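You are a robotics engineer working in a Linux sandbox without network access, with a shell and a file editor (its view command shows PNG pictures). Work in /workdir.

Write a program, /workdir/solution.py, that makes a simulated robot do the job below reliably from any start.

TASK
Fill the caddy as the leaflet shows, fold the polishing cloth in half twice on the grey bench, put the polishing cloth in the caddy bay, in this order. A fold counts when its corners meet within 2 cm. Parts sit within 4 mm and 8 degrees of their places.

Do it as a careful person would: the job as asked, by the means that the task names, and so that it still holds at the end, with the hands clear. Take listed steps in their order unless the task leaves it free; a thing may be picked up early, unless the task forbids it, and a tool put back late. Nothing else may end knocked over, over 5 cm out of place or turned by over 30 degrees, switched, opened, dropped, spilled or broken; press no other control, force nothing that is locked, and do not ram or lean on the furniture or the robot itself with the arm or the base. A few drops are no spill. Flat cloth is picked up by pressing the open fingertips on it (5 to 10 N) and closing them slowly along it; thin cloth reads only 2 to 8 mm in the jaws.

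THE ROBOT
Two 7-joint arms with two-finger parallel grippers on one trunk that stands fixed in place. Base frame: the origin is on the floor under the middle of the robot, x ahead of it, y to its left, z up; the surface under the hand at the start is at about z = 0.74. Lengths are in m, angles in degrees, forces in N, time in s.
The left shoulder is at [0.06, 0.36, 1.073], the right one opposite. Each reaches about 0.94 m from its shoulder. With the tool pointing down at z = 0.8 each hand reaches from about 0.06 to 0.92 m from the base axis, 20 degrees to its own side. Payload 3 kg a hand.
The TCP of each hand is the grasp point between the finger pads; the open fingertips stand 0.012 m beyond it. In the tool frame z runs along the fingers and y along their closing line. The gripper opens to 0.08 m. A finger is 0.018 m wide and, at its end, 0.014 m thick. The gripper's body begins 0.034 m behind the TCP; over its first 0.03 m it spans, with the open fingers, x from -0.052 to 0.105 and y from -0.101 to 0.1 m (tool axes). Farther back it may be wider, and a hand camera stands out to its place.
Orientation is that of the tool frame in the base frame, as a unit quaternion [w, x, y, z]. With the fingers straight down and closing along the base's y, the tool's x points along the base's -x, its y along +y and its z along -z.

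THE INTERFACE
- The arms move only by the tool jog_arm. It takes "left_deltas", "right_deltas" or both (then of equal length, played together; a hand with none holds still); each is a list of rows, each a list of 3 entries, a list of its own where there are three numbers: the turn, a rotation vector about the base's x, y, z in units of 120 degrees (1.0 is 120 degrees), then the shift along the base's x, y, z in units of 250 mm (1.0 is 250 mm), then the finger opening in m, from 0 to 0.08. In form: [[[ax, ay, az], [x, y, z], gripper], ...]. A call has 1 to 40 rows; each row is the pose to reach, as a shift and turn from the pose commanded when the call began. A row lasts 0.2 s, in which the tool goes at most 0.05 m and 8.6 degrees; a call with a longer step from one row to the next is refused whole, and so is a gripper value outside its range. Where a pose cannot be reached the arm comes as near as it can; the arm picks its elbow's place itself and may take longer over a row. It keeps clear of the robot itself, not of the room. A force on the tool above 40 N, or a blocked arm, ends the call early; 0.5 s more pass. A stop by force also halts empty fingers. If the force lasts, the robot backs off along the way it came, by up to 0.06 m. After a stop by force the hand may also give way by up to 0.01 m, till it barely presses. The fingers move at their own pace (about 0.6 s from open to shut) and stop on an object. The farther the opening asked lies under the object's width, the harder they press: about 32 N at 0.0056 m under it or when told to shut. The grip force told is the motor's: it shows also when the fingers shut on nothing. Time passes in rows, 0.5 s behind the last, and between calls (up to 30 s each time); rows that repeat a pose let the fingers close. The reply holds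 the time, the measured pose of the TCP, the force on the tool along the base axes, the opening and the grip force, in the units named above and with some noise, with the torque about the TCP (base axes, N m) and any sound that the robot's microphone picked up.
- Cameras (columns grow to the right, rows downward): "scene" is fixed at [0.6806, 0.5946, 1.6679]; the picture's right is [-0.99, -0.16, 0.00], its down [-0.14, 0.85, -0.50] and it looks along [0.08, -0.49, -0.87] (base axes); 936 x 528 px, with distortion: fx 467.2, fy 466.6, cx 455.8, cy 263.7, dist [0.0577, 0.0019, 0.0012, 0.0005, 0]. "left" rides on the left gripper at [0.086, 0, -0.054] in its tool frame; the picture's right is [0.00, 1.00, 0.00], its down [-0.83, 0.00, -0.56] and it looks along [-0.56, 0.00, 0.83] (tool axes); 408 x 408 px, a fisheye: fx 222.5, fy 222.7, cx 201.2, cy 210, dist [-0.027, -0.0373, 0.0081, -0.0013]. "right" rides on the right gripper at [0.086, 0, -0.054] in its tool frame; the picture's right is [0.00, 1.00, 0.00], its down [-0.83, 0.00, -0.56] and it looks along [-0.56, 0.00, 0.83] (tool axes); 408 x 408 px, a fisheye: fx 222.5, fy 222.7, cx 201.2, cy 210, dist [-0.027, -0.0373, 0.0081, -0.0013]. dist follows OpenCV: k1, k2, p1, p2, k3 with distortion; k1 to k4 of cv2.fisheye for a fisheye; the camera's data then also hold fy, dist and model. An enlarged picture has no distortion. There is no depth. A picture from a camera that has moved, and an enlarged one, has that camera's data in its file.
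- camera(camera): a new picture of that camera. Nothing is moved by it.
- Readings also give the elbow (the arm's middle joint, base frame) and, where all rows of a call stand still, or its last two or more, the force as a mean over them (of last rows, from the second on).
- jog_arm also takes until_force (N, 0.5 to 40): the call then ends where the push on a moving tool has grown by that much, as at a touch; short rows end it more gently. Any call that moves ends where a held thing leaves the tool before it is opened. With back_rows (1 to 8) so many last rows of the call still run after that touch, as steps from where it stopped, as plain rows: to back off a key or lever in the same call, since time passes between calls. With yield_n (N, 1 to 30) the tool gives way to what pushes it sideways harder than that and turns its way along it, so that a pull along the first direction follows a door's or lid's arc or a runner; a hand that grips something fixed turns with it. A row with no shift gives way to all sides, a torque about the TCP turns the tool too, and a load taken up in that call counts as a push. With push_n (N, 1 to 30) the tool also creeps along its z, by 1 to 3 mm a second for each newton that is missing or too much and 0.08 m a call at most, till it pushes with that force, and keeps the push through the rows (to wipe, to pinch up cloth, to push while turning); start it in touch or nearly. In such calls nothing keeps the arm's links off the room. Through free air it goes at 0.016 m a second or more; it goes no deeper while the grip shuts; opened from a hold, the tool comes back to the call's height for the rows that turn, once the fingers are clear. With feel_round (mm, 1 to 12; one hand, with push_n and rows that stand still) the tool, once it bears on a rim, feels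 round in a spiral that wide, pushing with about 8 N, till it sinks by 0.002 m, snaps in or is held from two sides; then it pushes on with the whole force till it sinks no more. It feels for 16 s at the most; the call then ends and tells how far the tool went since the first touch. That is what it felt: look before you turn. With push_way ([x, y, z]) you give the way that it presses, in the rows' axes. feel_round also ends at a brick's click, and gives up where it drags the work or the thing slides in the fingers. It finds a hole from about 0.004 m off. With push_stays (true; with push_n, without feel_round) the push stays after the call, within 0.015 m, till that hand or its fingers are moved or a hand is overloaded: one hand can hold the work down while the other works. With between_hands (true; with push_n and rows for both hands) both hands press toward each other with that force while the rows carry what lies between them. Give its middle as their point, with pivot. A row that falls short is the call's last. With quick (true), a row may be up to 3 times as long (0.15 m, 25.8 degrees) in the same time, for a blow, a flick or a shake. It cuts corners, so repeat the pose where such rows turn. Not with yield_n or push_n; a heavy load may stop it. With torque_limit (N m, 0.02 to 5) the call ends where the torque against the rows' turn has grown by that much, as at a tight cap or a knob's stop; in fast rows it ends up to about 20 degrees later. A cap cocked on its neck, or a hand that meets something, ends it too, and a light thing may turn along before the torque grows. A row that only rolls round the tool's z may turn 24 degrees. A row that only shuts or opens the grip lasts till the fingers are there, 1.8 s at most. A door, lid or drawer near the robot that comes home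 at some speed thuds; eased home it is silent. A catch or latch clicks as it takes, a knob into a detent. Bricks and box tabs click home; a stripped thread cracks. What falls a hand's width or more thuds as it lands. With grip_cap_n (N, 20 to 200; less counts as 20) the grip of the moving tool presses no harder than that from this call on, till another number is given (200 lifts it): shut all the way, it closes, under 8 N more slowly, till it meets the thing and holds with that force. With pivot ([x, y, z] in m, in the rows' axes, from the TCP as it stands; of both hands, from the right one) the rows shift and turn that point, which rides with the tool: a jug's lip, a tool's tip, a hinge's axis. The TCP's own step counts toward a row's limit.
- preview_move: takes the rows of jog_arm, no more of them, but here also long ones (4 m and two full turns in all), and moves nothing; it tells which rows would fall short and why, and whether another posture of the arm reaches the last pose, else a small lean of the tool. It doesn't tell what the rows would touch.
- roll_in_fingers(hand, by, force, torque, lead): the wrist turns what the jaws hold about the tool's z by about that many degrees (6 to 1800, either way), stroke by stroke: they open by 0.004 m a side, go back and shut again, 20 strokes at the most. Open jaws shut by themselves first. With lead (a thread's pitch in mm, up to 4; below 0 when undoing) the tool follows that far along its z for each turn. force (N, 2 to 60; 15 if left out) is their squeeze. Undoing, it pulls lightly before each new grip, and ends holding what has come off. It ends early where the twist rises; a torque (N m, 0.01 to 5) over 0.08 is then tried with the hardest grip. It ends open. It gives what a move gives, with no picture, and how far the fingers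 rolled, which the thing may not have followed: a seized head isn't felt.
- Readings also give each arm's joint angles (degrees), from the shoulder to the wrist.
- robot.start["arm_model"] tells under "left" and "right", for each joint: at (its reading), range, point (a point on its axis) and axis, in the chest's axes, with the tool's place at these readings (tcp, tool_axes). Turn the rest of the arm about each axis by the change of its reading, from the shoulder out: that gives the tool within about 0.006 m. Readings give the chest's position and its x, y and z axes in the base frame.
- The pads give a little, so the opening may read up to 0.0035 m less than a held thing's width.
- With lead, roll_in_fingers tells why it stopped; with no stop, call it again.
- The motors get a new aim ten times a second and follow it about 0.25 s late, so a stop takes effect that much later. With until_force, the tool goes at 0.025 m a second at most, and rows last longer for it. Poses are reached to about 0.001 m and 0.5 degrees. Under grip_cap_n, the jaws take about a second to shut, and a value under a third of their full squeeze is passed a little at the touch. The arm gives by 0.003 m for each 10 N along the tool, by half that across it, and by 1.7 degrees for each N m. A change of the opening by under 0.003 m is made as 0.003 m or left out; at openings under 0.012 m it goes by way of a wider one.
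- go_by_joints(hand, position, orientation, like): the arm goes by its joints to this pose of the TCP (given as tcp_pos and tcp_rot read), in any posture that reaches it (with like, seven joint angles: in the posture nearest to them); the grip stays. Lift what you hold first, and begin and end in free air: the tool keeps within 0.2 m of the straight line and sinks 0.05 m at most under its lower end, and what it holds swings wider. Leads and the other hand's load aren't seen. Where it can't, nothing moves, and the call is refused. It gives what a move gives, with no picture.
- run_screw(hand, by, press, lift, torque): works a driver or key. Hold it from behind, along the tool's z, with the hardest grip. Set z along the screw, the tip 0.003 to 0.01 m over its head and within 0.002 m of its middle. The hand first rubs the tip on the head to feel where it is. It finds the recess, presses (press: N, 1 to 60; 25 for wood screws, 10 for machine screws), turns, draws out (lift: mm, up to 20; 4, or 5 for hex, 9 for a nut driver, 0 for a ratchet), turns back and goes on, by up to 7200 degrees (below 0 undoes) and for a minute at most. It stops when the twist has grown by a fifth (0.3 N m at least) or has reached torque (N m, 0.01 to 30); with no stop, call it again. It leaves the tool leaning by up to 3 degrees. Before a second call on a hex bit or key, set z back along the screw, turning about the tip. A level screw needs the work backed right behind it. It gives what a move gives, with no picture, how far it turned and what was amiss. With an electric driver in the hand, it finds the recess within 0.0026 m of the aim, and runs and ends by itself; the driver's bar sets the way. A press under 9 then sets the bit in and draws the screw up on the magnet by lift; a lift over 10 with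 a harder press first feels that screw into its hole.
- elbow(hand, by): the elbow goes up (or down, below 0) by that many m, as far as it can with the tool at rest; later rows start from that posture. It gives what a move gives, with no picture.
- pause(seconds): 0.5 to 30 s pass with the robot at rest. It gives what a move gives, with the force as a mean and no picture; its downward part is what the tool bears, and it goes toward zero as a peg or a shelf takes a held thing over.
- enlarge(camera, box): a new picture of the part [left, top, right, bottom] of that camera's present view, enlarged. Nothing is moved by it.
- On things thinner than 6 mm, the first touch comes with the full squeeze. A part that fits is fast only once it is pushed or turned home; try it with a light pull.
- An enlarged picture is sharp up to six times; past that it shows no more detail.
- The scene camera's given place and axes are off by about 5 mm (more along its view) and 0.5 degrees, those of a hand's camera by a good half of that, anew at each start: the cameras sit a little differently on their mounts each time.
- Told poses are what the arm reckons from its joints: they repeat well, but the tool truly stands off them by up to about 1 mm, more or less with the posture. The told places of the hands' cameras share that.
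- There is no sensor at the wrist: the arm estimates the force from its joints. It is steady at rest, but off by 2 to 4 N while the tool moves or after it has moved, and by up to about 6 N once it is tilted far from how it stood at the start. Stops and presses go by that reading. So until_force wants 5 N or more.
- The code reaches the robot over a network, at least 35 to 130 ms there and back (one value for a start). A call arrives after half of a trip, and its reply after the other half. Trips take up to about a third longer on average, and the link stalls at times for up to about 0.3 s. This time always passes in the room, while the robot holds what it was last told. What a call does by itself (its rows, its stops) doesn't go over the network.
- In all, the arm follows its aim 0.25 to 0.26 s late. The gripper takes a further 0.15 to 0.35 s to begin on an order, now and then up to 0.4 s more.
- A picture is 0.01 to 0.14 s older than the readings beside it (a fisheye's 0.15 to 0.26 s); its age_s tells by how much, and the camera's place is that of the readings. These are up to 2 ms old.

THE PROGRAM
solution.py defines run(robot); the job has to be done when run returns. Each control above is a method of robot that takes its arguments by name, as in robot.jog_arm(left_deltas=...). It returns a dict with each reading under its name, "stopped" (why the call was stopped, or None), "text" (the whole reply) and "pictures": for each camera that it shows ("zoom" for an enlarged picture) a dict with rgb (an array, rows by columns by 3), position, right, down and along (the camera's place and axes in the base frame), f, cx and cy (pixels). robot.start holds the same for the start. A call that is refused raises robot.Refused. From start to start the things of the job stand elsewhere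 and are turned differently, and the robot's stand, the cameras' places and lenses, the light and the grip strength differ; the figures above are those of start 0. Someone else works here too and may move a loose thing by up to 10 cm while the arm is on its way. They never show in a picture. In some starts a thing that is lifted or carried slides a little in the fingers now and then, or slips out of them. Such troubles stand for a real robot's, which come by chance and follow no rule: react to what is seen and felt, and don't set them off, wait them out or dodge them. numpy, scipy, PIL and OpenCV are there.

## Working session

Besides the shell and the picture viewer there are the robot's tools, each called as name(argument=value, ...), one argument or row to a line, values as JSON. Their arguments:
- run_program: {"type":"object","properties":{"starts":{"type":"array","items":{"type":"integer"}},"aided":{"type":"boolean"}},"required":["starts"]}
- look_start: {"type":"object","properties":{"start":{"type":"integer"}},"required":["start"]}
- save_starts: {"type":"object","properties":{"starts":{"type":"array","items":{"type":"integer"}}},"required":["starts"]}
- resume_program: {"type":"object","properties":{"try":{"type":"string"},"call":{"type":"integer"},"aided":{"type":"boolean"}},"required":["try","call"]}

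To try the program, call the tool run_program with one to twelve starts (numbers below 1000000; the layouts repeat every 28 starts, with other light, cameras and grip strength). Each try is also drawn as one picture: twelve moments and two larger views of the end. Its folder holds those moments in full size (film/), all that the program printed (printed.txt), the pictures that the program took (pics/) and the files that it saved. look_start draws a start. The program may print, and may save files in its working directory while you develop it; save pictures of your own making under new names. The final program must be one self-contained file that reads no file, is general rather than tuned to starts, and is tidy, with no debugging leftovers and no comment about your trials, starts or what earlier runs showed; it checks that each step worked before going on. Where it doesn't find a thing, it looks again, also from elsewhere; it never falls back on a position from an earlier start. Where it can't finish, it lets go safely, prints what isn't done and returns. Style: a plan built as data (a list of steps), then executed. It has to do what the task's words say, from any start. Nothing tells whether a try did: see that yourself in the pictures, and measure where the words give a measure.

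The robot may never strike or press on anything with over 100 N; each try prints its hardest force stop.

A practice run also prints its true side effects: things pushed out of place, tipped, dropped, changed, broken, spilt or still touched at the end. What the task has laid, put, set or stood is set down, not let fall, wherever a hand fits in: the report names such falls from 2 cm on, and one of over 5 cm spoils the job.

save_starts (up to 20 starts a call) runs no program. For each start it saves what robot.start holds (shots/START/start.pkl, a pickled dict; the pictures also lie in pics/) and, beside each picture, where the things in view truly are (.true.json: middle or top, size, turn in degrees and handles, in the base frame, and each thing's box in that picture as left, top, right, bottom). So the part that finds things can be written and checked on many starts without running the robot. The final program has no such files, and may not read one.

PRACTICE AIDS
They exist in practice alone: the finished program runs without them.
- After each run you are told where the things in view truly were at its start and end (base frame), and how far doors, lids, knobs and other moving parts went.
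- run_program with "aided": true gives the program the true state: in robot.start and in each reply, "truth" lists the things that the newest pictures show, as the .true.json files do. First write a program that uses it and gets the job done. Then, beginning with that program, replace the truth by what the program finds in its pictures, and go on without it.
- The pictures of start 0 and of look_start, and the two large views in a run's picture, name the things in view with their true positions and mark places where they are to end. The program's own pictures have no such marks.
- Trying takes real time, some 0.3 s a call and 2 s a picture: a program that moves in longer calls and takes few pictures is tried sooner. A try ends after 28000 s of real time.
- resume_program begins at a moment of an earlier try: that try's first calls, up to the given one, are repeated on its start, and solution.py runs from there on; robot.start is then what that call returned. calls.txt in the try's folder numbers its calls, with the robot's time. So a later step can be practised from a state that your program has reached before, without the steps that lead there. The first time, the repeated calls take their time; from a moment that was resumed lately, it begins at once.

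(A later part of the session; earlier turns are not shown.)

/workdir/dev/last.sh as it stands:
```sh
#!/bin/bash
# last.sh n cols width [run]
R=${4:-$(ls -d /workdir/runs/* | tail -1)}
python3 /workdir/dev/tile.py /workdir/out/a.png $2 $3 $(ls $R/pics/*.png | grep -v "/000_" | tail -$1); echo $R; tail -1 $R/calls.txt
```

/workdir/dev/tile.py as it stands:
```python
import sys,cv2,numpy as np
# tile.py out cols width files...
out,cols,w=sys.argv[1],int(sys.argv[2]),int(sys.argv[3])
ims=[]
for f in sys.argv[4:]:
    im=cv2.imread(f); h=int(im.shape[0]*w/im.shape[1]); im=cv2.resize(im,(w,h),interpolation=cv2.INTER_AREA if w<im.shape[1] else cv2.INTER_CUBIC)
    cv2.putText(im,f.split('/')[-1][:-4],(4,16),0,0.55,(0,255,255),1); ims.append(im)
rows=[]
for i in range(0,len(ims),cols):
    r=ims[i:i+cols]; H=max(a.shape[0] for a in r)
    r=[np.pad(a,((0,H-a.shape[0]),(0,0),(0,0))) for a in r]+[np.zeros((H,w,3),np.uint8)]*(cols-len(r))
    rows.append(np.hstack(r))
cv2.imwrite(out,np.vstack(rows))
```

resume_program(
  try="007_start17",
  call=62,
  aided=true,
)

```text
start 17: the program ran to its end; ended at 155 s after 15 calls; force stops 0; side effects: cc cloth is still touched; picture: runs/041_start17/film.png
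truly, at the start (base frame, m): care caddy middle [0.539, 0.36, 0.752], turned -89.0 degrees; pocket spray middle [0.538, -0.225, 0.789], turned -90.0 degrees; swab tube middle [0.63, -0.202, 0.776], turned -96.0 degrees; dusting brush middle [0.442, -0.206, 0.781], turned -87.0 degrees; polishing cloth middle [0.541, 0.036, 0.755], its own corners [[0.573, 0.102, 0.746], [0.51, 0.059, 0.741], [0.499, -0.083, 0.741], [0.645, 0.063, 0.741]], 25% lying open; grey bench top [0.738, 0.125, 0.74], turned -90.0 degrees; caddy bay top [0.511, 0.359, 0.744], turned -89.0 degrees
truly, at the end (base frame, m): care caddy middle [0.537, 0.359, 0.752], turned -89.0 degrees; pocket spray middle [0.633, 0.427, 0.793], turned 57.0 degrees; swab tube middle [0.635, 0.356, 0.78], turned 35.0 degrees; dusting brush middle [0.636, 0.293, 0.785], turned 50.0 degrees; polishing cloth middle [0.587, 0.127, 0.791], its own corners [[0.602, 0.16, 0.741], [0.529, 0.118, 0.741], [0.582, 0.032, 0.741], [0.624, 0.199, 0.924]], 21% lying open; grey bench top [0.738, 0.125, 0.74], turned -90.0 degrees; caddy bay top [0.509, 0.359, 0.744], turned -89.0 degrees; care caddy leaflet middle [0.939, 0.046, 0.873], turned -87.0 degrees
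  t=143.5 real 5.6 rows 13  l [0.5503, 0.2002, 0.8997] F[0.4, -0.8, 0.4] w0.0795 g0.0 | r [0.4005, -0.1703, 0.92] F[-0.1, -0.7, -0.9] w0.0798 g0.1  
  t=145.4 real 3.8 rows 7  l [0.6263, 0.0474, 0.7606] F[0.2, 0.0, 0.8] w0.0395 g0.0  
  t=147.0 real 6.6 rows 5 {'push_n': 7} l [0.6268, 0.0472, 0.7535] F[0.6, 0.7, 8.1] w0.04 g0.4  
  t=148.6 real 6.5 rows 2 {'push_n': 7, 'grip_cap_n': 60} l [0.6272, 0.0476, 0.7535] F[0.4, 2.1, 8.7] w0.0025 g23.5  
 CLOTH [[576, 103, 741], [509, 59, 741], [500, -84, 741], [632, 66, 741]] top 0.788 open 0.25 sides [ 80. 143. 200.  67.] diag [202. 123.]
  t=150.0 real 6.7 rows 4  l [0.6292, 0.0608, 0.827] F[0.4, -2.5, 0.3] w0.0025 g23.0  
 CLOTH [[576, 103, 741], [509, 59, 741], [511, -101, 741], [634, 79, 814]] top 0.828 open 0.29 sides [ 80. 160. 230.  96.] diag [214. 146.]
  t=151.3 real 5.2 rows 3  l [0.619, 0.1002, 0.8765] F[2.2, -3.3, -0.5] w0.0025 g22.9  
 CLOTH [[576, 103, 741], [509, 59, 741], [554, -109, 741], [624, 119, 865]] top 0.879 open 0.28 sides [ 80. 174. 269. 134.] diag [213. 179.]
  t=152.3 real 4.6 rows 2  l [0.6189, 0.1307, 0.8961] F[1.3, -1.5, -0.5] w0.0025 g23.5  
 CLOTH [[577, 105, 741], [510, 59, 741], [617, -94, 746], [624, 149, 884]] top 0.898 open 0.29 sides [ 81. 187. 280. 157.] diag [203. 204.]
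  t=153.4 real 4.8 rows 2  l [0.6191, 0.1499, 0.9166] F[2.0, -0.8, 0.7] w0.0025 g23.1  
 CLOTH [[589, 119, 741], [515, 78, 741], [650, -62, 752], [624, 168, 904]] top 0.918 open 0.26 sides [ 85. 195. 277. 174.] diag [191. 216.]
  t=154.4 real 4.1 rows 2  l [0.6187, 0.1807, 0.936] F[0.6, -0.8, -0.6] w0.0025 g23.1  
 CLOTH [[602, 160, 741], [529, 118, 741], [582, 32, 741], [624, 199, 924]] top 0.938 open 0.21 sides [ 84. 101. 251. 188.] diag [130. 222.]
```

```bash
cd /workdir; dev/last.sh 6 3 500
```

```text
/workdir/runs/041_start17
77 154.5 s enlarge
```

View /workdir/out/a.png

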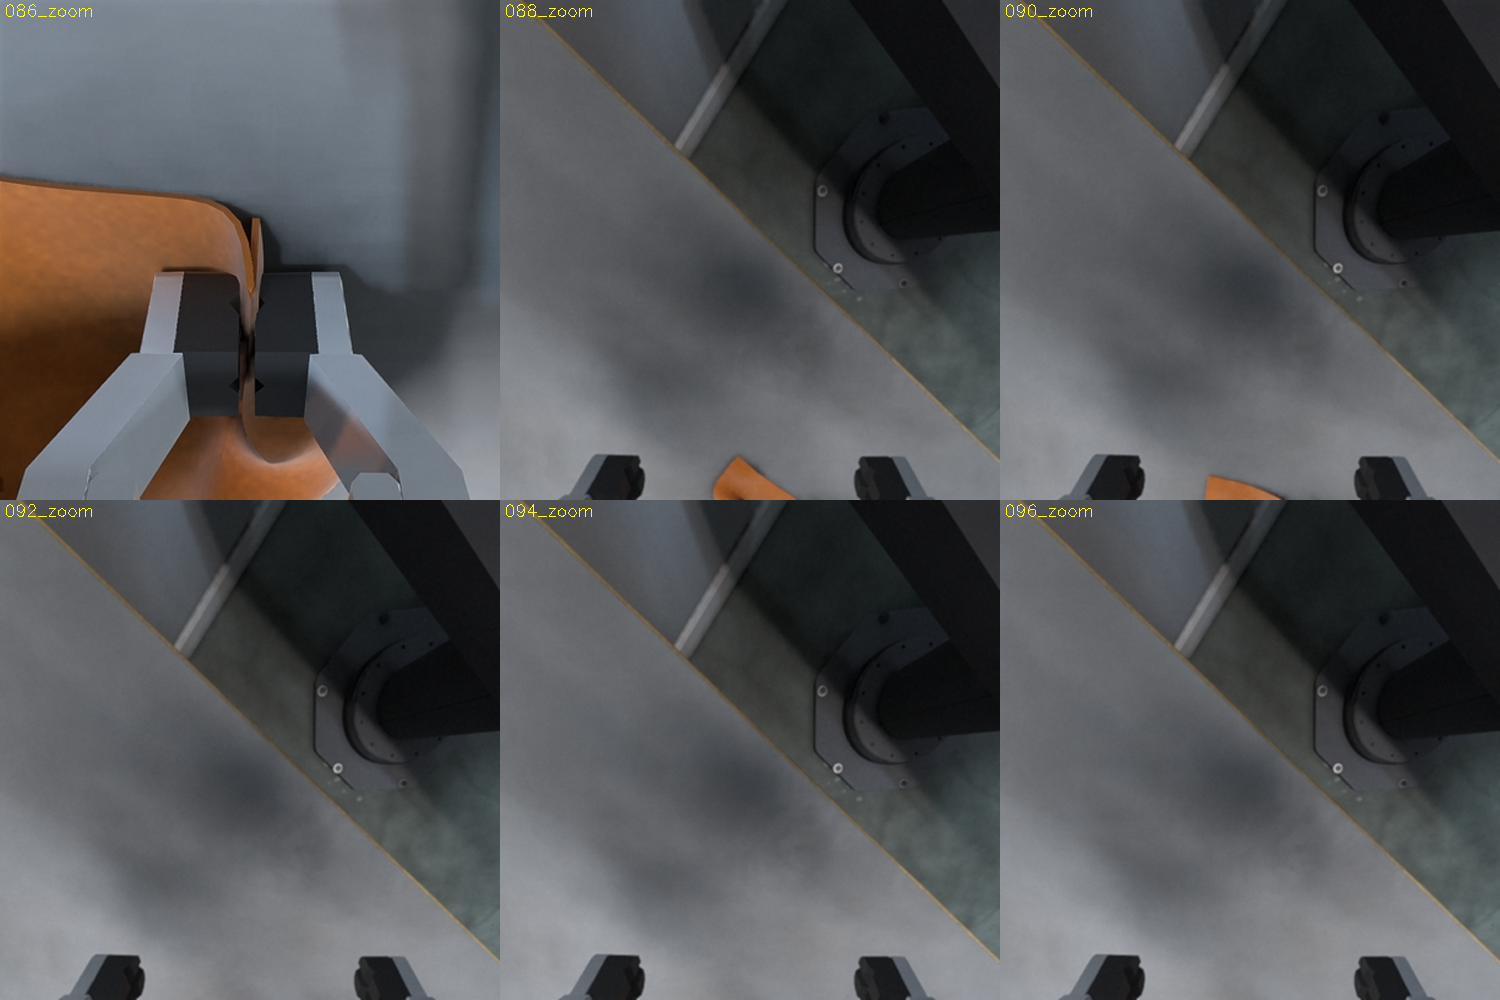

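```bash
cd /workdir; cat dev/e12.py dev/e13.py; for r in 017 018 021 022; do echo == $r; grep CLOTH runs/${r}_start17/printed.txt | cut -c1-200; done; head -30 runs/018_start17/printed.txt | grep "t=" | cut -c1-220
```

```text
def run(robot):
    rig = Rig(robot); rig.truth = robot.start["truth"]
    oc = show_cloth(rig); gaps(oc)
    R=Pose(at(oc[1,:2]+[0.025,0.025],Z0+0.018),90,grip=0.0)
    rig.move(left=Pose([0.45,0.3,0.9]),right=[R.up(0.06),R]); rig.zoom("right",[120,120,280,280])
    rig.play({"right":[rig.pose["right"]]*4},push_n=3); gaps(show_cloth(rig))
    rig.move(right=rig.pose["right"].shifted([-0.015,-0.01,0]),step=0.005,push_n=3); gaps(show_cloth(rig)); rig.zoom("right",[120,120,280,280])
    rig.move(right=rig.pose["right"].up(0.03)); gaps(show_cloth(rig)); rig.zoom("right",[120,120,280,280])
    rig.move(right=Pose([0.45,-0.4,0.9],0))
    oc = show_cloth(rig)
    L=Pose(at(oc[0,:2]+[0.06,-0.012],Z0+0.014),0,grip=0.04)
    pinch2(rig,dict(left=L)); close_up(rig,["left"]); gaps(show_cloth(rig))
    rig.move(left=L.but(grip=0).up(0.05),step=0.02); close_up(rig,["left"]); gaps(show_cloth(rig)); zoom_on(rig,[0.45,-0.04,0.76],[0.1,0.17,0.03])

def skew(rig,tag):
    rig.zoom("left",[150,150,250,250]) if False else rig.look("scene")
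    oc=show_cloth(rig,tag); top=(oc[0]+oc[1])/2; bot=(oc[2]+oc[3])/2; e=unit(oc[0]-oc[1])
    print("    SKEW",tag,round(1000*(bot-top)@e,1))
def run(robot):
    rig = Rig(robot); rig.truth = robot.start["truth"]; rig.verbose=False
    w=0.262; y=-0.05; front=0.338
    def both(x,z,t): 
        d=np.array([0,np.cos(np.radians(t)),np.sin(np.radians(t))])*w/2; c=np.array([x,y,z])
        return Pose(c+d,-90,(0,t),grip=0),Pose(c-d,90,(0,t),grip=0)
    def go(pts,**k):
        P=[both(*p) for p in pts]; rig.move(left=[p[0] for p in P],right=[p[1] for p in P],**k)
    go([(0.45,1.10,0)]); skew(rig,"start")
    for t in (-15,-30,-45):
        go([(0.45,1.10,a) for a in np.linspace(0,t,int(abs(t)/7.5)+1)[1:]]); skew(rig,f"at {t}")
        go([(0.45,1.10,a) for a in np.linspace(t,0,int(abs(t)/7.5)+1)[1:]]); skew(rig,f"after {t}")
== 017
 CLOTH [[393, 59, 754], [376, -210, 743], [339, -223, 742], [384, 56, 742]] top 0.757 open 0.51 sides [270.  39. 283.  15.] diag [287. 266.]
 CLOTH [[393, 59, 754], [376, -210, 743], [339, -223, 742], [384, 56, 742]] top 0.757 open 0.51 sides [270.  39. 283.  15.] diag [287. 266.]
 CLOTH [[392, 53, 754], [362, -220, 743], [324, -233, 741], [382, 51, 744]] top 0.758 open 0.51 sides [275.  40. 290.  14.] diag [294. 272.]
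 CLOTH [[392, 53, 754], [362, -220, 743], [324, -232, 742], [382, 51, 744]] top 0.758 open 0.51 sides [275.  40. 289.  14.] diag [293. 272.]
 CLOTH [[392, 53, 754], [362, -220, 743], [324, -232, 742], [382, 51, 744]] top 0.758 open 0.51 sides [275.  40. 289.  14.] diag [293. 272.]
 CLOTH [[404, 64, 762], [365, -209, 743], [327, -221, 742], [383, 59, 746]] top 0.762 open 0.51 sides [276.  40. 286.  27.] diag [296. 269.]
 CLOTH [[408, 68, 777], [367, -206, 743], [330, -219, 742], [377, 61, 741]] top 0.798 open 0.5 sides [279.  39. 284.  48.] diag [299. 267.]
== 018
start CLOTH [[450, 92, 1088], [449, -189, 1088], [455, -213, 824], [460, 69, 828]] top 1.101 open 0.12 sides [281. 265. 282. 261.] diag [403. 366.]
at -15 CLOTH [[450, 84, 1052], [450, -187, 1125], [462, -273, 874], [444, 1, 806]] top 1.138 open 0.12 sides [281. 266. 283. 260.] diag [399. 370.]
after -15 CLOTH [[450, 91, 1088], [450, -189, 1089], [452, -214, 824], [450, 70, 829]] top 1.101 open 0.11 sides [280. 266. 284. 260.] diag [403. 367.]
at -30 CLOTH [[450, 67, 1019], [450, -177, 1159], [526, -213, 914], [438, -70, 802]] top 1.172 open 0.14 sides [281. 259. 202. 257.] diag [309. 373.]
after -30 CLOTH [[450, 92, 1088], [450, -188, 1089], [456, -212, 824], [448, 72, 829]] top 1.102 open 0.11 sides [280. 266. 284. 260.] diag [403. 368.]
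at -45 CLOTH [[450, 41, 992], [449, -157, 1191], [497, -117, 952], [414, -139, 819]] top 1.202 open 0.16 sides [281. 247. 158. 252.] diag [170. 374.]
after -45 CLOTH [[450, 91, 1088], [450, -189, 1088], [453, -211, 824], [453, 74, 828]] top 1.101 open 0.11 sides [280. 265. 285. 261.] diag [401. 370.]
== 021
 CLOTH [[405, 83, 741], [410, -201, 744], [635, -165, 741], [688, 115, 745]] top 0.76 open 0.85 sides [284. 228. 285. 285.] diag [338. 421.]
 CLOTH [[426, 83, 741], [430, -201, 741], [629, -170, 741], [680, 112, 745]] top 0.76 open 0.83 sides [284. 201. 287. 256.] diag [324. 401.]
 CLOTH [[691, 93, 1020], [691, -193, 1022], [704, -185, 783], [702, 105, 784]] top 1.049 open 0.12 sides [286. 239. 290. 237.] diag [366. 382.]
 CLOTH [[424, 93, 754], [422, -193, 756], [675, -185, 741], [672, 107, 745]] top 0.783 open 0.86 sides [286. 254. 292. 249.] diag [375. 391.]
 CLOTH [[423, 92, 741], [424, -193, 741], [678, -186, 741], [673, 107, 745]] top 0.761 open 0.87 sides [285. 254. 293. 250.] diag [377. 390.]
 CLOTH [[374, 93, 741], [372, -193, 741], [663, -188, 741], [665, 102, 745]] top 0.75 open 0.97 sides [286. 291. 290. 291.] diag [403. 416.]
 CLOTH [[376, 94, 741], [374, -195, 742], [663, -188, 741], [665, 102, 745]] top 0.747 open 0.97 sides [289. 289. 290. 289.] diag [402. 416.]
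== 022
 CLOTH [[376, 94, 741], [374, -195, 742], [663, -188, 741], [665, 102, 745]] top 0.747 open 0.97 sides [289. 289. 290. 289.] diag [402. 416.]
 CLOTH [[396, 100, 741], [393, -196, 743], [648, -191, 741], [646, 104, 745]] top 0.763 open 0.87 sides [296. 255. 295. 250.] diag [385. 392.]
 CLOTH [[528, 95, 752], [526, -198, 752], [529, -195, 751], [535, 98, 752]] top 0.898 open 0.08 sides [293.   4. 293.   8.] diag [290. 296.]
 CLOTH [[505, 96, 741], [504, -200, 741], [526, -195, 741], [525, 101, 741]] top 0.766 open 0.5 sides [296.  23. 296.  21.] diag [292. 302.]
 CLOTH [[505, 96, 741], [504, -200, 741], [526, -195, 741], [525, 101, 741]] top 0.769 open 0.52 sides [296.  23. 296.  21.] diag [292. 302.]
 CLOTH [[505, 96, 741], [504, -200, 741], [526, -195, 741], [525, 101, 741]] top 0.77 open 0.52 sides [296.  23. 296.  21.] diag [292. 302.]
 CLOTH [[497, 81, 741], [505, -186, 741], [527, -179, 741], [514, 84, 741]] top 0.77 open 0.43 sides [267.  23. 263.  17.] diag [262. 270.]
 CLOTH [[473, -30, 743], [457, -78, 741], [496, -47, 748], [486, -25, 753]] top 0.908 open 0.09 sides [51. 50. 25. 17.] diag [29. 62.]
 CLOTH [[488, -29, 741], [461, -73, 741], [519, -56, 741], [496, -11, 742]] top 0.772 open 0.28 sides [52. 60. 51. 20.] diag [41. 71.]
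 CLOTH [[488, -29, 741], [461, -74, 741], [518, -58, 741], [496, -11, 742]] top 0.772 open 0.28 sides [52. 59. 52. 20.] diag [42. 72.]
```

```bash
cd /workdir; cat dev/e14.py; cut -c1-200 runs/019_start17/printed.txt; cat dev/e7.py; grep CLOTH runs/01[234]_start17/printed.txt | cut -c1-200
```

```text
def run(robot):
    rig = Rig(robot); rig.truth = robot.start["truth"]; rig.verbose=False
    show_cloth(rig)
    rig.move(left=Pose([0.45,0.4,0.95]),right=Pose([0.53,0.03,0.90],0,(-30,0))); rig.zoom("right",[60,60,350,350])
    for yaw in (-90,0,90,180):
        rig.move(right=Pose([0.51,-0.07,0.83],yaw)); rig.zoom("right",[110,100,300,290])
    rig.move(right=Pose([0.45,-0.4,0.95]))
    zoom_on(rig,[0.54,0.02,0.76],[0.11,0.11,0.02])
 CLOTH [[573, 102, 746], [510, 59, 741], [499, -83, 741], [645, 63, 741]] top 0.792 open 0.25 sides [ 76. 142. 206.  82.] diag [199. 135.]

def run(robot):
    rig = Rig(robot); rig.truth = robot.start["truth"]
    oc = show_cloth(rig); a,b=oc[0,:2],oc[1,:2]
    e=unit(a-b); f=np.array([e[1],-e[0]]); fa=angle_of(f)
    L=Pose(at(a-e*0.012+f*0.010,Z0+0.012),fa-90,grip=0.034)
    R=Pose(at(b+e*0.012+f*0.010,Z0+0.012),fa+90,grip=0.034)
    pinch2(rig,dict(left=L,right=R)); close_up(rig); show_cloth(rig)
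    w=np.linalg.norm(L.p-R.p); print(w); y=-0.05; front=0.338
    def both(x,z): return Pose([x,y+w/2,z],-90,grip=0),Pose([x,y-w/2,z],90,grip=0)
    def go(pts,**k):
        P=[both(*p) for p in pts]; rig.move(left=[p[0] for p in P],right=[p[1] for p in P],**k)
    rig.move(left=L.but(grip=0).up(0.03),right=R.but(grip=0).up(0.03)); close_up(rig); show_cloth(rig)
    go([(0.46,0.95),(0.40,1.06),(front,1.06)],step=0.03); show_cloth(rig); zoom_on(rig,[0.4,-0.04,0.9],[0.1,0.17,0.17]); show_cloth(rig)
    go([(front+0.01,1.02),(front+0.17,0.87),(front+0.28,0.80)],step=0.02); rig.look("left"); rig.look("right"); oc=show_cloth(rig)
    A,B=oc[3,:2],oc[2,:2]; xe=(A[0]+B[0])/2
    go([(xe+0.19,0.86),(xe+0.13,0.87),(xe+0.07,0.81)],step=0.02);  rig.look("left"); rig.look("right"); oc=show_cloth(rig)
    A,B=oc[3,:2],oc[2,:2]; e=unit(A-B); f=np.array([e[1],-e[0]]); fa=angle_of(f); m=(A+B)/2+f*0.018
    rig.move(left=Pose(at(m+e*w/2,Z0+0.018),fa-90,grip=0),right=Pose(at(m-e*w/2,Z0+0.018),fa+90,grip=0),step=0.015); close_up(rig); show_cloth(rig)
    rig.move(left=rig.pose["left"].but(grip=0.03),right=rig.pose["right"].but(grip=0.03)); close_up(rig); show_cloth(rig)
    rig.move(left=rig.pose["left"].up(0.04),right=rig.pose["right"].up(0.04),step=0.02); close_up(rig); show_cloth(rig)
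    rig.move(right=Pose([0.45,-0.4,0.95]),left=Pose([0.45,-0.05,0.92],0,(-30,0))); rig.look("left"); zoom_on(rig,[0.45,-0.04,0.74],[0.1,0.17,0.01]); show_cloth(rig)
runs/012_start17/printed.txt: CLOTH [[391, 102, 741], [420, -183, 741], [656, -185, 742], [677, 91, 741]] top 0.758 open 0.9 sides [286. 236. 277. 286.]
runs/012_start17/printed.txt: CLOTH [[402, 100, 742], [431, -178, 741], [640, -182, 741], [664, 98, 741]] top 0.759 open 0.87 sides [280. 209. 281. 262.]
runs/012_start17/printed.txt: CLOTH [[400, 103, 767], [429, -179, 766], [636, -183, 741], [664, 97, 741]] top 0.778 open 0.87 sides [283. 209. 281. 265.]
runs/012_start17/printed.txt: CLOTH [[400, 103, 767], [429, -179, 766], [636, -183, 741], [664, 97, 741]] top 0.778 open 0.87 sides [283. 209. 281. 265.]
runs/012_start17/printed.txt: CLOTH [[337, 93, 1045], [337, -190, 1044], [326, -212, 781], [338, 70, 785]] top 1.057 open 0.11 sides [283. 264. 282. 261.]
runs/012_start17/printed.txt: CLOTH [[617, 93, 785], [617, -190, 784], [375, -215, 742], [380, 66, 761]] top 0.797 open 0.84 sides [283. 247. 282. 240.]
runs/012_start17/printed.txt: CLOTH [[446, 93, 795], [446, -190, 794], [375, -215, 742], [379, 67, 760]] top 0.807 open 0.54 sides [283.  91. 283.  80.]
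runs/012_start17/printed.txt: CLOTH [[396, 68, 743], [392, -214, 743], [347, -225, 742], [371, 63, 741]] top 0.756 open 0.51 sides [282.  46. 289.  26.]
runs/012_start17/printed.txt: CLOTH [[403, 62, 752], [404, -214, 742], [360, -226, 742], [384, 65, 741]] top 0.756 open 0.51 sides [276.  46. 292.  22.]
runs/012_start17/printed.txt: CLOTH [[400, 61, 754], [403, -210, 743], [359, -226, 742], [384, 63, 744]] top 0.756 open 0.51 sides [271.  47. 290.  19.]
runs/012_start17/printed.txt: CLOTH [[400, 61, 754], [403, -210, 743], [359, -226, 742], [384, 63, 744]] top 0.756 open 0.51 sides [271.  47. 290.  19.]
runs/013_start17/printed.txt: CLOTH [[288, 92, 888], [288, -188, 888], [266, -212, 625], [283, 70, 628]] top 0.901 open 0.12 sides [280. 265. 283. 261.]
runs/013_start17/printed.txt: CLOTH [[438, 93, 809], [438, -189, 808], [307, -214, 613], [318, 69, 613]] top 0.82 open 0.43 sides [282. 236. 283. 231.]
runs/013_start17/printed.txt: CLOTH [[638, 92, 769], [637, -190, 768], [389, -218, 742], [400, 59, 766]] top 0.781 open 0.86 sides [282. 251. 278. 240.]
runs/013_start17/printed.txt: CLOTH [[465, 92, 799], [465, -189, 798], [389, -218, 742], [398, 59, 766]] top 0.811 open 0.55 sides [281.  99. 278.  82.]
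runs/013_start17/printed.txt: CLOTH [[410, 62, 750], [402, -219, 750], [351, -228, 742], [388, 42, 749]] top 0.763 open 0.51 sides [281.  52. 273.  30.]
runs/013_start17/printed.txt: CLOTH [[401, 60, 756], [390, -218, 743], [351, -228, 742], [384, 50, 742]] top 0.759 open 0.52 sides [279.  40. 280.  24.]
runs/013_start17/printed.txt: CLOTH [[389, 57, 746], [375, -210, 742], [338, -223, 742], [383, 58, 741]] top 0.757 open 0.51 sides [267.  39. 285.   8.]
runs/013_start17/printed.txt: CLOTH [[393, 59, 754], [376, -210, 743], [339, -223, 742], [384, 56, 742]] top 0.757 open 0.51 sides [270.  39. 283.  15.]
runs/014_start17/printed.txt: CLOTH [[391, 102, 741], [420, -183, 741], [656, -185, 742], [677, 91, 741]] top 0.758 open 0.9 sides [286. 236. 277. 286.] diag [391. 376.]
runs/014_start17/printed.txt: CLOTH [[391, 102, 741], [420, -183, 742], [656, -185, 742], [677, 91, 741]] top 0.757 open 0.9 sides [286. 236. 277. 286.] diag [391. 376.]
runs/014_start17/printed.txt: CLOTH [[403, 95, 741], [410, -196, 741], [645, -175, 741], [682, 102, 741]] top 0.759 open 0.88 sides [291. 236. 279. 279.] diag [363. 403.]
runs/014_start17/printed.txt: CLOTH [[414, 85, 741], [403, -203, 741], [630, -164, 741], [682, 106, 741]] top 0.763 open 0.82 sides [288. 230. 275. 269.] diag [330. 416.]
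runs/014_start17/printed.txt: CLOTH [[413, 78, 741], [400, -212, 759], [623, -160, 741], [693, 116, 757]] top 0.761 open 0.82 sides [291. 230. 285. 283.] diag [317. 440.]
runs/014_start17/printed.txt: CLOTH [[405, 83, 741], [410, -201, 744], [635, -165, 741], [688, 115, 745]] top 0.76 open 0.85 sides [284. 228. 285. 285.] diag [338. 421.]
```

```bash
cd /workdir; ls; ls dev; cat dev/lib.py; cat dev/mk.sh dev/last.sh
```

```text
dev
out
pics
runs
shots
solution.py
start0
e1.py
e10.py
e11.py
e12.py
e13.py
e14.py
e15.py
e16.py
e17.py
e18.py
e19.py
e2.py
e20.py
e21.py
e22.py
e23.py
e24.py
e25.py
e26.py
e27.py
e28.py
e29.py
e3.py
e30.py
e31.py
e32.py
e33.py
e34.py
e4.py
e5.py
e6.py
e7.py
e8.py
e9.py
last.sh
lib.py
mk.sh
orth.py
sheet.py
tab.py
tile.py
util.py
import time, pickle
import cv2
import numpy as np
from scipy.spatial.transform import Rotation as Rot

Z0 = 0.74
DOWN = np.diag([-1.0, 1.0, -1.0])
SHOULDER = {"left": np.array([0.06, 0.36, 1.073]), "right": np.array([0.06, -0.36, 1.073])}
def unit(v):
    v = np.asarray(v, float); return v / max(np.linalg.norm(v), 1e-9)
def heading(a): return np.array([np.cos(np.radians(a)), np.sin(np.radians(a))])
def angle_of(v): return np.degrees(np.arctan2(v[1], v[0]))
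def wrap(a): return (a + 180) % 360 - 180
def at(xy, z): return np.array([xy[0], xy[1], z], float)

class Pose:
    def __init__(s, p, yaw=0.0, lean=(0, 0), grip=0.08):
        s.p = np.array(p, float); s.yaw = float(yaw); s.lean = np.array(lean, float); s.grip = float(grip)
    def but(s, **k):
        d = dict(p=s.p, yaw=s.yaw, lean=s.lean, grip=s.grip); d.update(k); return Pose(**d)
    def shifted(s, d): return s.but(p=s.p + np.asarray(d, float))
    def up(s, dz): return s.shifted([0, 0, dz])
    @property
    def R(s):
        return (Rot.from_rotvec([s.lean[1], -s.lean[0], 0], degrees=True) * Rot.from_euler("z", s.yaw, degrees=True)).as_matrix() @ DOWN
    def toward(s, o, t):
        return Pose(s.p + (o.p - s.p) * t, s.yaw + (o.yaw - s.yaw) * t, s.lean + (o.lean - s.lean) * t, o.grip)
    def __repr__(s): return f"Pose({s.p.round(4).tolist()}, {s.yaw:.1f}, {s.lean.round(1).tolist()}, {s.grip:.3f})"

def pose_from(p, quat, yaw_near, grip):
    R = Rot.from_quat(np.roll(quat, -1)).as_matrix()
    z = R[:, 2]
    lean = unit(z[:2]) * np.degrees(np.arccos(np.clip(-z[2], -1, 1)))
    M = Rot.from_rotvec([lean[1], -lean[0], 0], degrees=True).as_matrix().T @ R @ DOWN.T
    yaw = np.degrees(np.arctan2(M[1, 0], M[0, 0]))
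    return Pose(p, yaw_near + wrap(yaw - yaw_near), lean, grip)

def stretch(hand, pose):
    z = pose.R[:, 2]; w = pose.p - 0.207 * z; d = SHOULDER[hand] - w
    return np.linalg.norm(d - 0.088 * unit(d - z * (d @ z)))

class Rig:
    def __init__(s, robot):
        s.robot = robot; s.last = robot.start; s.pose = {}; s.verbose = True
        for h in SHOULDER:
            az = angle_of(np.array(s.last[h + "_tcp_pos"]) - SHOULDER[h]); q7 = s.last[h + "_joint angles"][6]
            s.pose[h] = pose_from(s.last[h + "_tcp_pos"], s.last[h + "_tcp_rot"], az + (q7 if h == "left" else -q7), 0.08 if s.last[h + "_grip_width"] > 0.075 else 0.0 if s.last[h+"_gripper_force"]>3 else s.last[h+"_grip_width"])
    def measured(s, h):
        return pose_from(s.last[h + "_tcp_pos"], s.last[h + "_tcp_rot"], s.pose[h].yaw, s.pose[h].grip)
    def play(s, rows, **kw):
        n = len(next(iter(rows.values()))); i = 0
        while i < n:
            j = i + 1
            while j < min(n, i + 40) and all(abs(r[j].yaw - s.pose[h].yaw) < 150 for h, r in rows.items()): j += 1
            args = {}
            for h, r in rows.items():
                b = s.pose[h]
                args[h + "_deltas"] = [[(Rot.from_matrix(q.R @ b.R.T).as_rotvec(degrees=True) / 120).tolist(), ((q.p - b.p) / 0.25).tolist(), float(q.grip)] for q in r[i:j]]
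            t0=time.time()
            s.last = s.robot.jog_arm(**args, **kw)
            off = False
            if s.last.get('truth'): s.truth = s.last['truth']
            for h, r in rows.items():
                s.pose[h] = r[j - 1]
                m = s.measured(h)
                if s.last["stopped"] or "push_n" in kw or np.linalg.norm(m.p - s.pose[h].p) > 0.005:
                    if not s.last["stopped"] and "push_n" not in kw: print("   OFF", h, (m.p - s.pose[h].p).round(4))
                    s.pose[h] = m; off = True
            if s.verbose:
                extra = [l for l in s.last["text"].split("\n") if not l.startswith(("t:", "left_", "right_", "chest", "left joints", "right joints", "stopped"))]
                print(f"  t={s.last['t']} real {time.time()-t0:.1f} rows {j-i}", kw or "", " | ".join(f"{h[0]} {s.last[h+'_tcp_pos']} F{s.last[h+'_force']} w{s.last[h+'_grip_width']} g{s.last[h+'_gripper_force']}" for h in rows), (s.last["stopped"] or "")[:200], extra or "")
            if s.last["stopped"]: return False
            i = j
        return True
    def move(s, step=0.04, turn=8.0, **kw):
        paths = {h: kw.pop(h) for h in SHOULDER if h in kw}
        paths = {h: p if isinstance(p, list) else [p] for h, p in paths.items()}
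        rows = {h: [] for h in paths}; cur = {h: s.pose[h] for h in paths}
        for k in range(max(map(len, paths.values()))):
            goal = {h: p[min(k, len(p) - 1)] for h, p in paths.items()}
            n = max(1, *[int(np.ceil(max(np.linalg.norm(goal[h].p - cur[h].p) / step, (abs(goal[h].yaw - cur[h].yaw) + np.linalg.norm(goal[h].lean - cur[h].lean)) / turn) - 1e-6)) for h in paths])
            for h in paths: rows[h] += [cur[h].toward(goal[h], (i + 1) / n) for i in range(n)]
            cur = goal
        return s.play(rows, **kw)
    def look(s, cam):
        r = s.robot.camera(camera=cam); s.truth = r.get("truth"); return r["pictures"][cam]
    def zoom(s, cam, box):
        r = s.robot.enlarge(camera=cam, box=[int(b) for b in box]); s.truth = r.get("truth"); return r["pictures"]["zoom"]
    def thing(s, name):
        return next((t for t in (s.truth or []) if t["name"] == name), None)

def project(pic, P):
    d = np.asarray(P, float) - pic["position"]
    x, y, z = d @ pic["right"], d @ pic["down"], d @ pic["along"]
    if pic.get("model") == "fisheye":
        r = np.maximum(np.hypot(x, y), 1e-9); th = np.arctan2(r, z); k = pic["dist"]
        th = np.minimum(th, 1.3); t2 = th * th
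        g = th * (1 + t2 * (k[0] + t2 * (k[1] + t2 * (k[2] + t2 * k[3])))) / r
        u, v = x * g, y * g
    else:
        z = np.maximum(z, 1e-3); u, v = x / z, y / z
        if "dist" in pic:
            k1, k2, p1, p2, k3 = pic["dist"]; r2 = u * u + v * v; g = 1 + r2 * (k1 + r2 * (k2 + r2 * k3))
            u, v = u * g + 2 * p1 * u * v + p2 * (r2 + 2 * u * u), v * g + p1 * (r2 + 2 * v * v) + 2 * p2 * u * v
    return np.stack([pic["f"] * u + pic["cx"], pic.get("fy", pic["f"]) * v + pic["cy"]], -1)

def zoom_on(rig, centre, half):
    pic = rig.robot.start["pictures"]["scene"] if "scene" in rig.robot.start.get("pictures", {}) else None
    if pic is None:
        if not hasattr(rig, "scene"): rig.scene = rig.look("scene")
        pic = rig.scene
    c = np.array(centre); h = np.array(half) * np.ones(3)
    uv = project(pic, [c + h * [a, b, d] for a in (-1, 1) for b in (-1, 1) for d in (-1, 1)])
    lo, hi = np.maximum(uv.min(0), 0), np.minimum(uv.max(0), [936, 528])
    return rig.zoom("scene", [*lo, *hi])

def show_cloth(rig, tag=""):
    c = rig.thing("polishing cloth")
    if c is None: print(tag, "no cloth truth"); return None
    oc = np.array(c["own_corners"])
    print(tag, "CLOTH", (oc*1000).round().astype(int).tolist(), "top", c["top_z"], "open", c["lies_open"], "sides", (1000*np.linalg.norm(oc - np.roll(oc, -1, 0), axis=1)).round(), "diag", (1000*np.linalg.norm(oc[:2]-oc[2:],axis=1)).round())
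    return oc

def pinch(rig, hand, xy, yaw, lean=(0, 0), opening=0.035, force=7, approach=True):
    g = Pose(at(xy, Z0 + 0.012), yaw, lean, opening)
    if approach: rig.move(**{hand: [g.up(0.07), g.up(0.012)]})
    rig.play({hand: [rig.pose[hand]] * 6}, push_n=force)
    p = rig.pose[hand]
    n = int(np.ceil(opening / 0.005))
    rig.play({hand: [p.but(grip=opening * (1 - (i + 1) / n)) for i in range(n)] + [p.but(grip=0)] * 4}, push_n=force)

def pinch2(rig, poses, force=7):
    rig.move(**{h: [g.up(0.05), g.up(0.006)] for h, g in poses.items()})
    rig.play({h: [rig.pose[h]] * 5 for h in poses}, push_n=force)
    rig.play({h: [rig.pose[h].but(grip=0)] * 2 for h in poses}, push_n=force, grip_cap_n=60)
def close_up(rig, hands=("left","right")):
    for h in hands: rig.zoom(h,[120,170,280,330])
def gaps(oc):
    d=lambda i,j: (1000*(oc[i]-oc[j])).round().astype(int).tolist()
    print("   c0-c3",d(0,3),"c1-c2",d(1,2),"c0-c1",d(0,1),"c3-c2",d(3,2))
def pair(a,b,fa,grip=0.0,lean=0.0):
    return dict(left=Pose(a,fa-90,heading(fa)*lean,grip),right=Pose(b,fa+90,heading(fa)*lean,grip))
def carry(rig,pts,w,y,**k):
    P=[pair([p[0],y+w/2,p[1]],[p[0],y-w/2,p[1]],0,0.0,p[2] if len(p)>2 else 0) for p in pts]
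    return rig.move(left=[p["left"] for p in P],right=[p["right"] for p in P],**k)
def truth(rig,tag=""):
    oc=show_cloth(rig,tag); return oc
def park(rig):
    rig.move(right=[rig.pose["right"].up(0.06),Pose([0.42,-0.42,0.95],45)],left=[rig.pose["left"].up(0.06),Pose([0.42,0.42,0.97],-45)])
def top_view(rig,x,y,hand="right"):
    rig.move(**{hand:Pose([x-0.02,y,0.93],0,(-30,0))}); rig.zoom(hand,[50,50,360,360]); return show_cloth(rig)
def pinch3(rig, poses, force=7, rate=0.008):
    rig.move(**{h: [g.up(0.05), g.up(0.004)] for h, g in poses.items()})
    rig.play({h: [rig.pose[h]] * 5 for h in poses}, push_n=force, grip_cap_n=200)
    o=max(g.grip for g in poses.values()); n=int(np.ceil(o/rate))
    rig.play({h: [rig.pose[h].but(grip=g.grip*(1-(i+1)/n)) for i in range(n)]+[rig.pose[h].but(grip=0)]*3 for h,g in poses.items()}, push_n=force)
def park(rig):
    rig.move(right=[rig.pose["right"].up(0.06),Pose([0.42,-0.42,0.95],45)],left=[rig.pose["left"].up(0.06),Pose([0.35,0.3,1.0],-45)])
def spread(oc):
    print("   WORST", round(1000*max(np.linalg.norm(oc[i]-oc[j]) for i in range(4) for j in range(4))))
def preview(rig,**paths):
    args={}
    for h,r in paths.items():
        b=rig.pose[h]; args[h+"_deltas"]=[[(Rot.from_matrix(q.R @ b.R.T).as_rotvec(degrees=True) / 120).tolist(), ((q.p - b.p) / 0.25).tolist(), float(q.grip)] for q in r]
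    try: return rig.robot.preview_move(**args)["text"]
    except Exception as e: return repr(e)
def duo(x,y,z,w,splay,lean=0,grip=0.0):
    return dict(left=Pose([x,y+w/2,z],-90,(lean,-splay),grip),right=Pose([x,y-w/2,z],90,(lean,splay),grip))
def pinch4(rig, poses, force=7, rate=0.008):
    rig.move(**{h: [g.up(0.004)] for h, g in poses.items()},step=0.02)
    rig.play({h: [rig.pose[h]] * 5 for h in poses}, push_n=force)
    o=max(g.grip for g in poses.values()); n=int(np.ceil(o/rate))
    rig.play({h: [rig.pose[h].but(grip=g.grip*(1-(i+1)/n)) for i in range(n)] for h,g in poses.items()}, push_n=force)
    rig.play({h: [rig.pose[h].up(0.002).but(grip=0)]*3 for h in poses})
def pinch5(rig, poses, force=7, n=8):
    rig.move(**{h: [g.up(0.004)] for h, g in poses.items()},step=0.02)
    rig.play({h: [rig.pose[h]] * 5 for h in poses}, push_n=force)
    rig.play({h: [rig.pose[h].shifted(rig.pose[h].R[:,0]*0.0004*(i%2)).but(grip=g.grip*(1-(i+1)/n)) for i in range(n)] for h,g in poses.items()}, push_n=force)
    close_up(rig,poses)
    rig.play({h: [rig.pose[h].up(0.003).but(grip=0)]*3 for h in poses})
def scoop(rig, hand, front, y, a, yaw=-90, g0=0.056, draw=0.008):
    G=Pose([0,y,0],yaw,(a,0),g0); d=G.R[:,2]
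    G=G.but(p=np.array([front-0.008,y,Z0+0.007])-0.012*d)
    rig.move(**{hand:[G.up(0.07).shifted([-0.012,0,0]),G.shifted([-0.012,0,0]).shifted(d*draw),G.shifted(d*draw)]},step=0.03)
    rig.move(**{hand:G.shifted(d*draw).but(grip=0.03)})
    rig.move(**{hand:G.but(grip=0.024)})
    rig.move(**{hand:G.but(grip=0.0)},grip_cap_n=40)
#!/bin/bash
cat /workdir/dev/lib.py "$@" > /workdir/solution.py; python3 -c "import ast;ast.parse(open('/workdir/solution.py').read())"
#!/bin/bash
# last.sh n cols width [run]
R=${4:-$(ls -d /workdir/runs/* | tail -1)}
python3 /workdir/dev/tile.py /workdir/out/a.png $2 $3 $(ls $R/pics/*.png | grep -v "/000_" | tail -$1); echo $R; tail -1 $R/calls.txt
```

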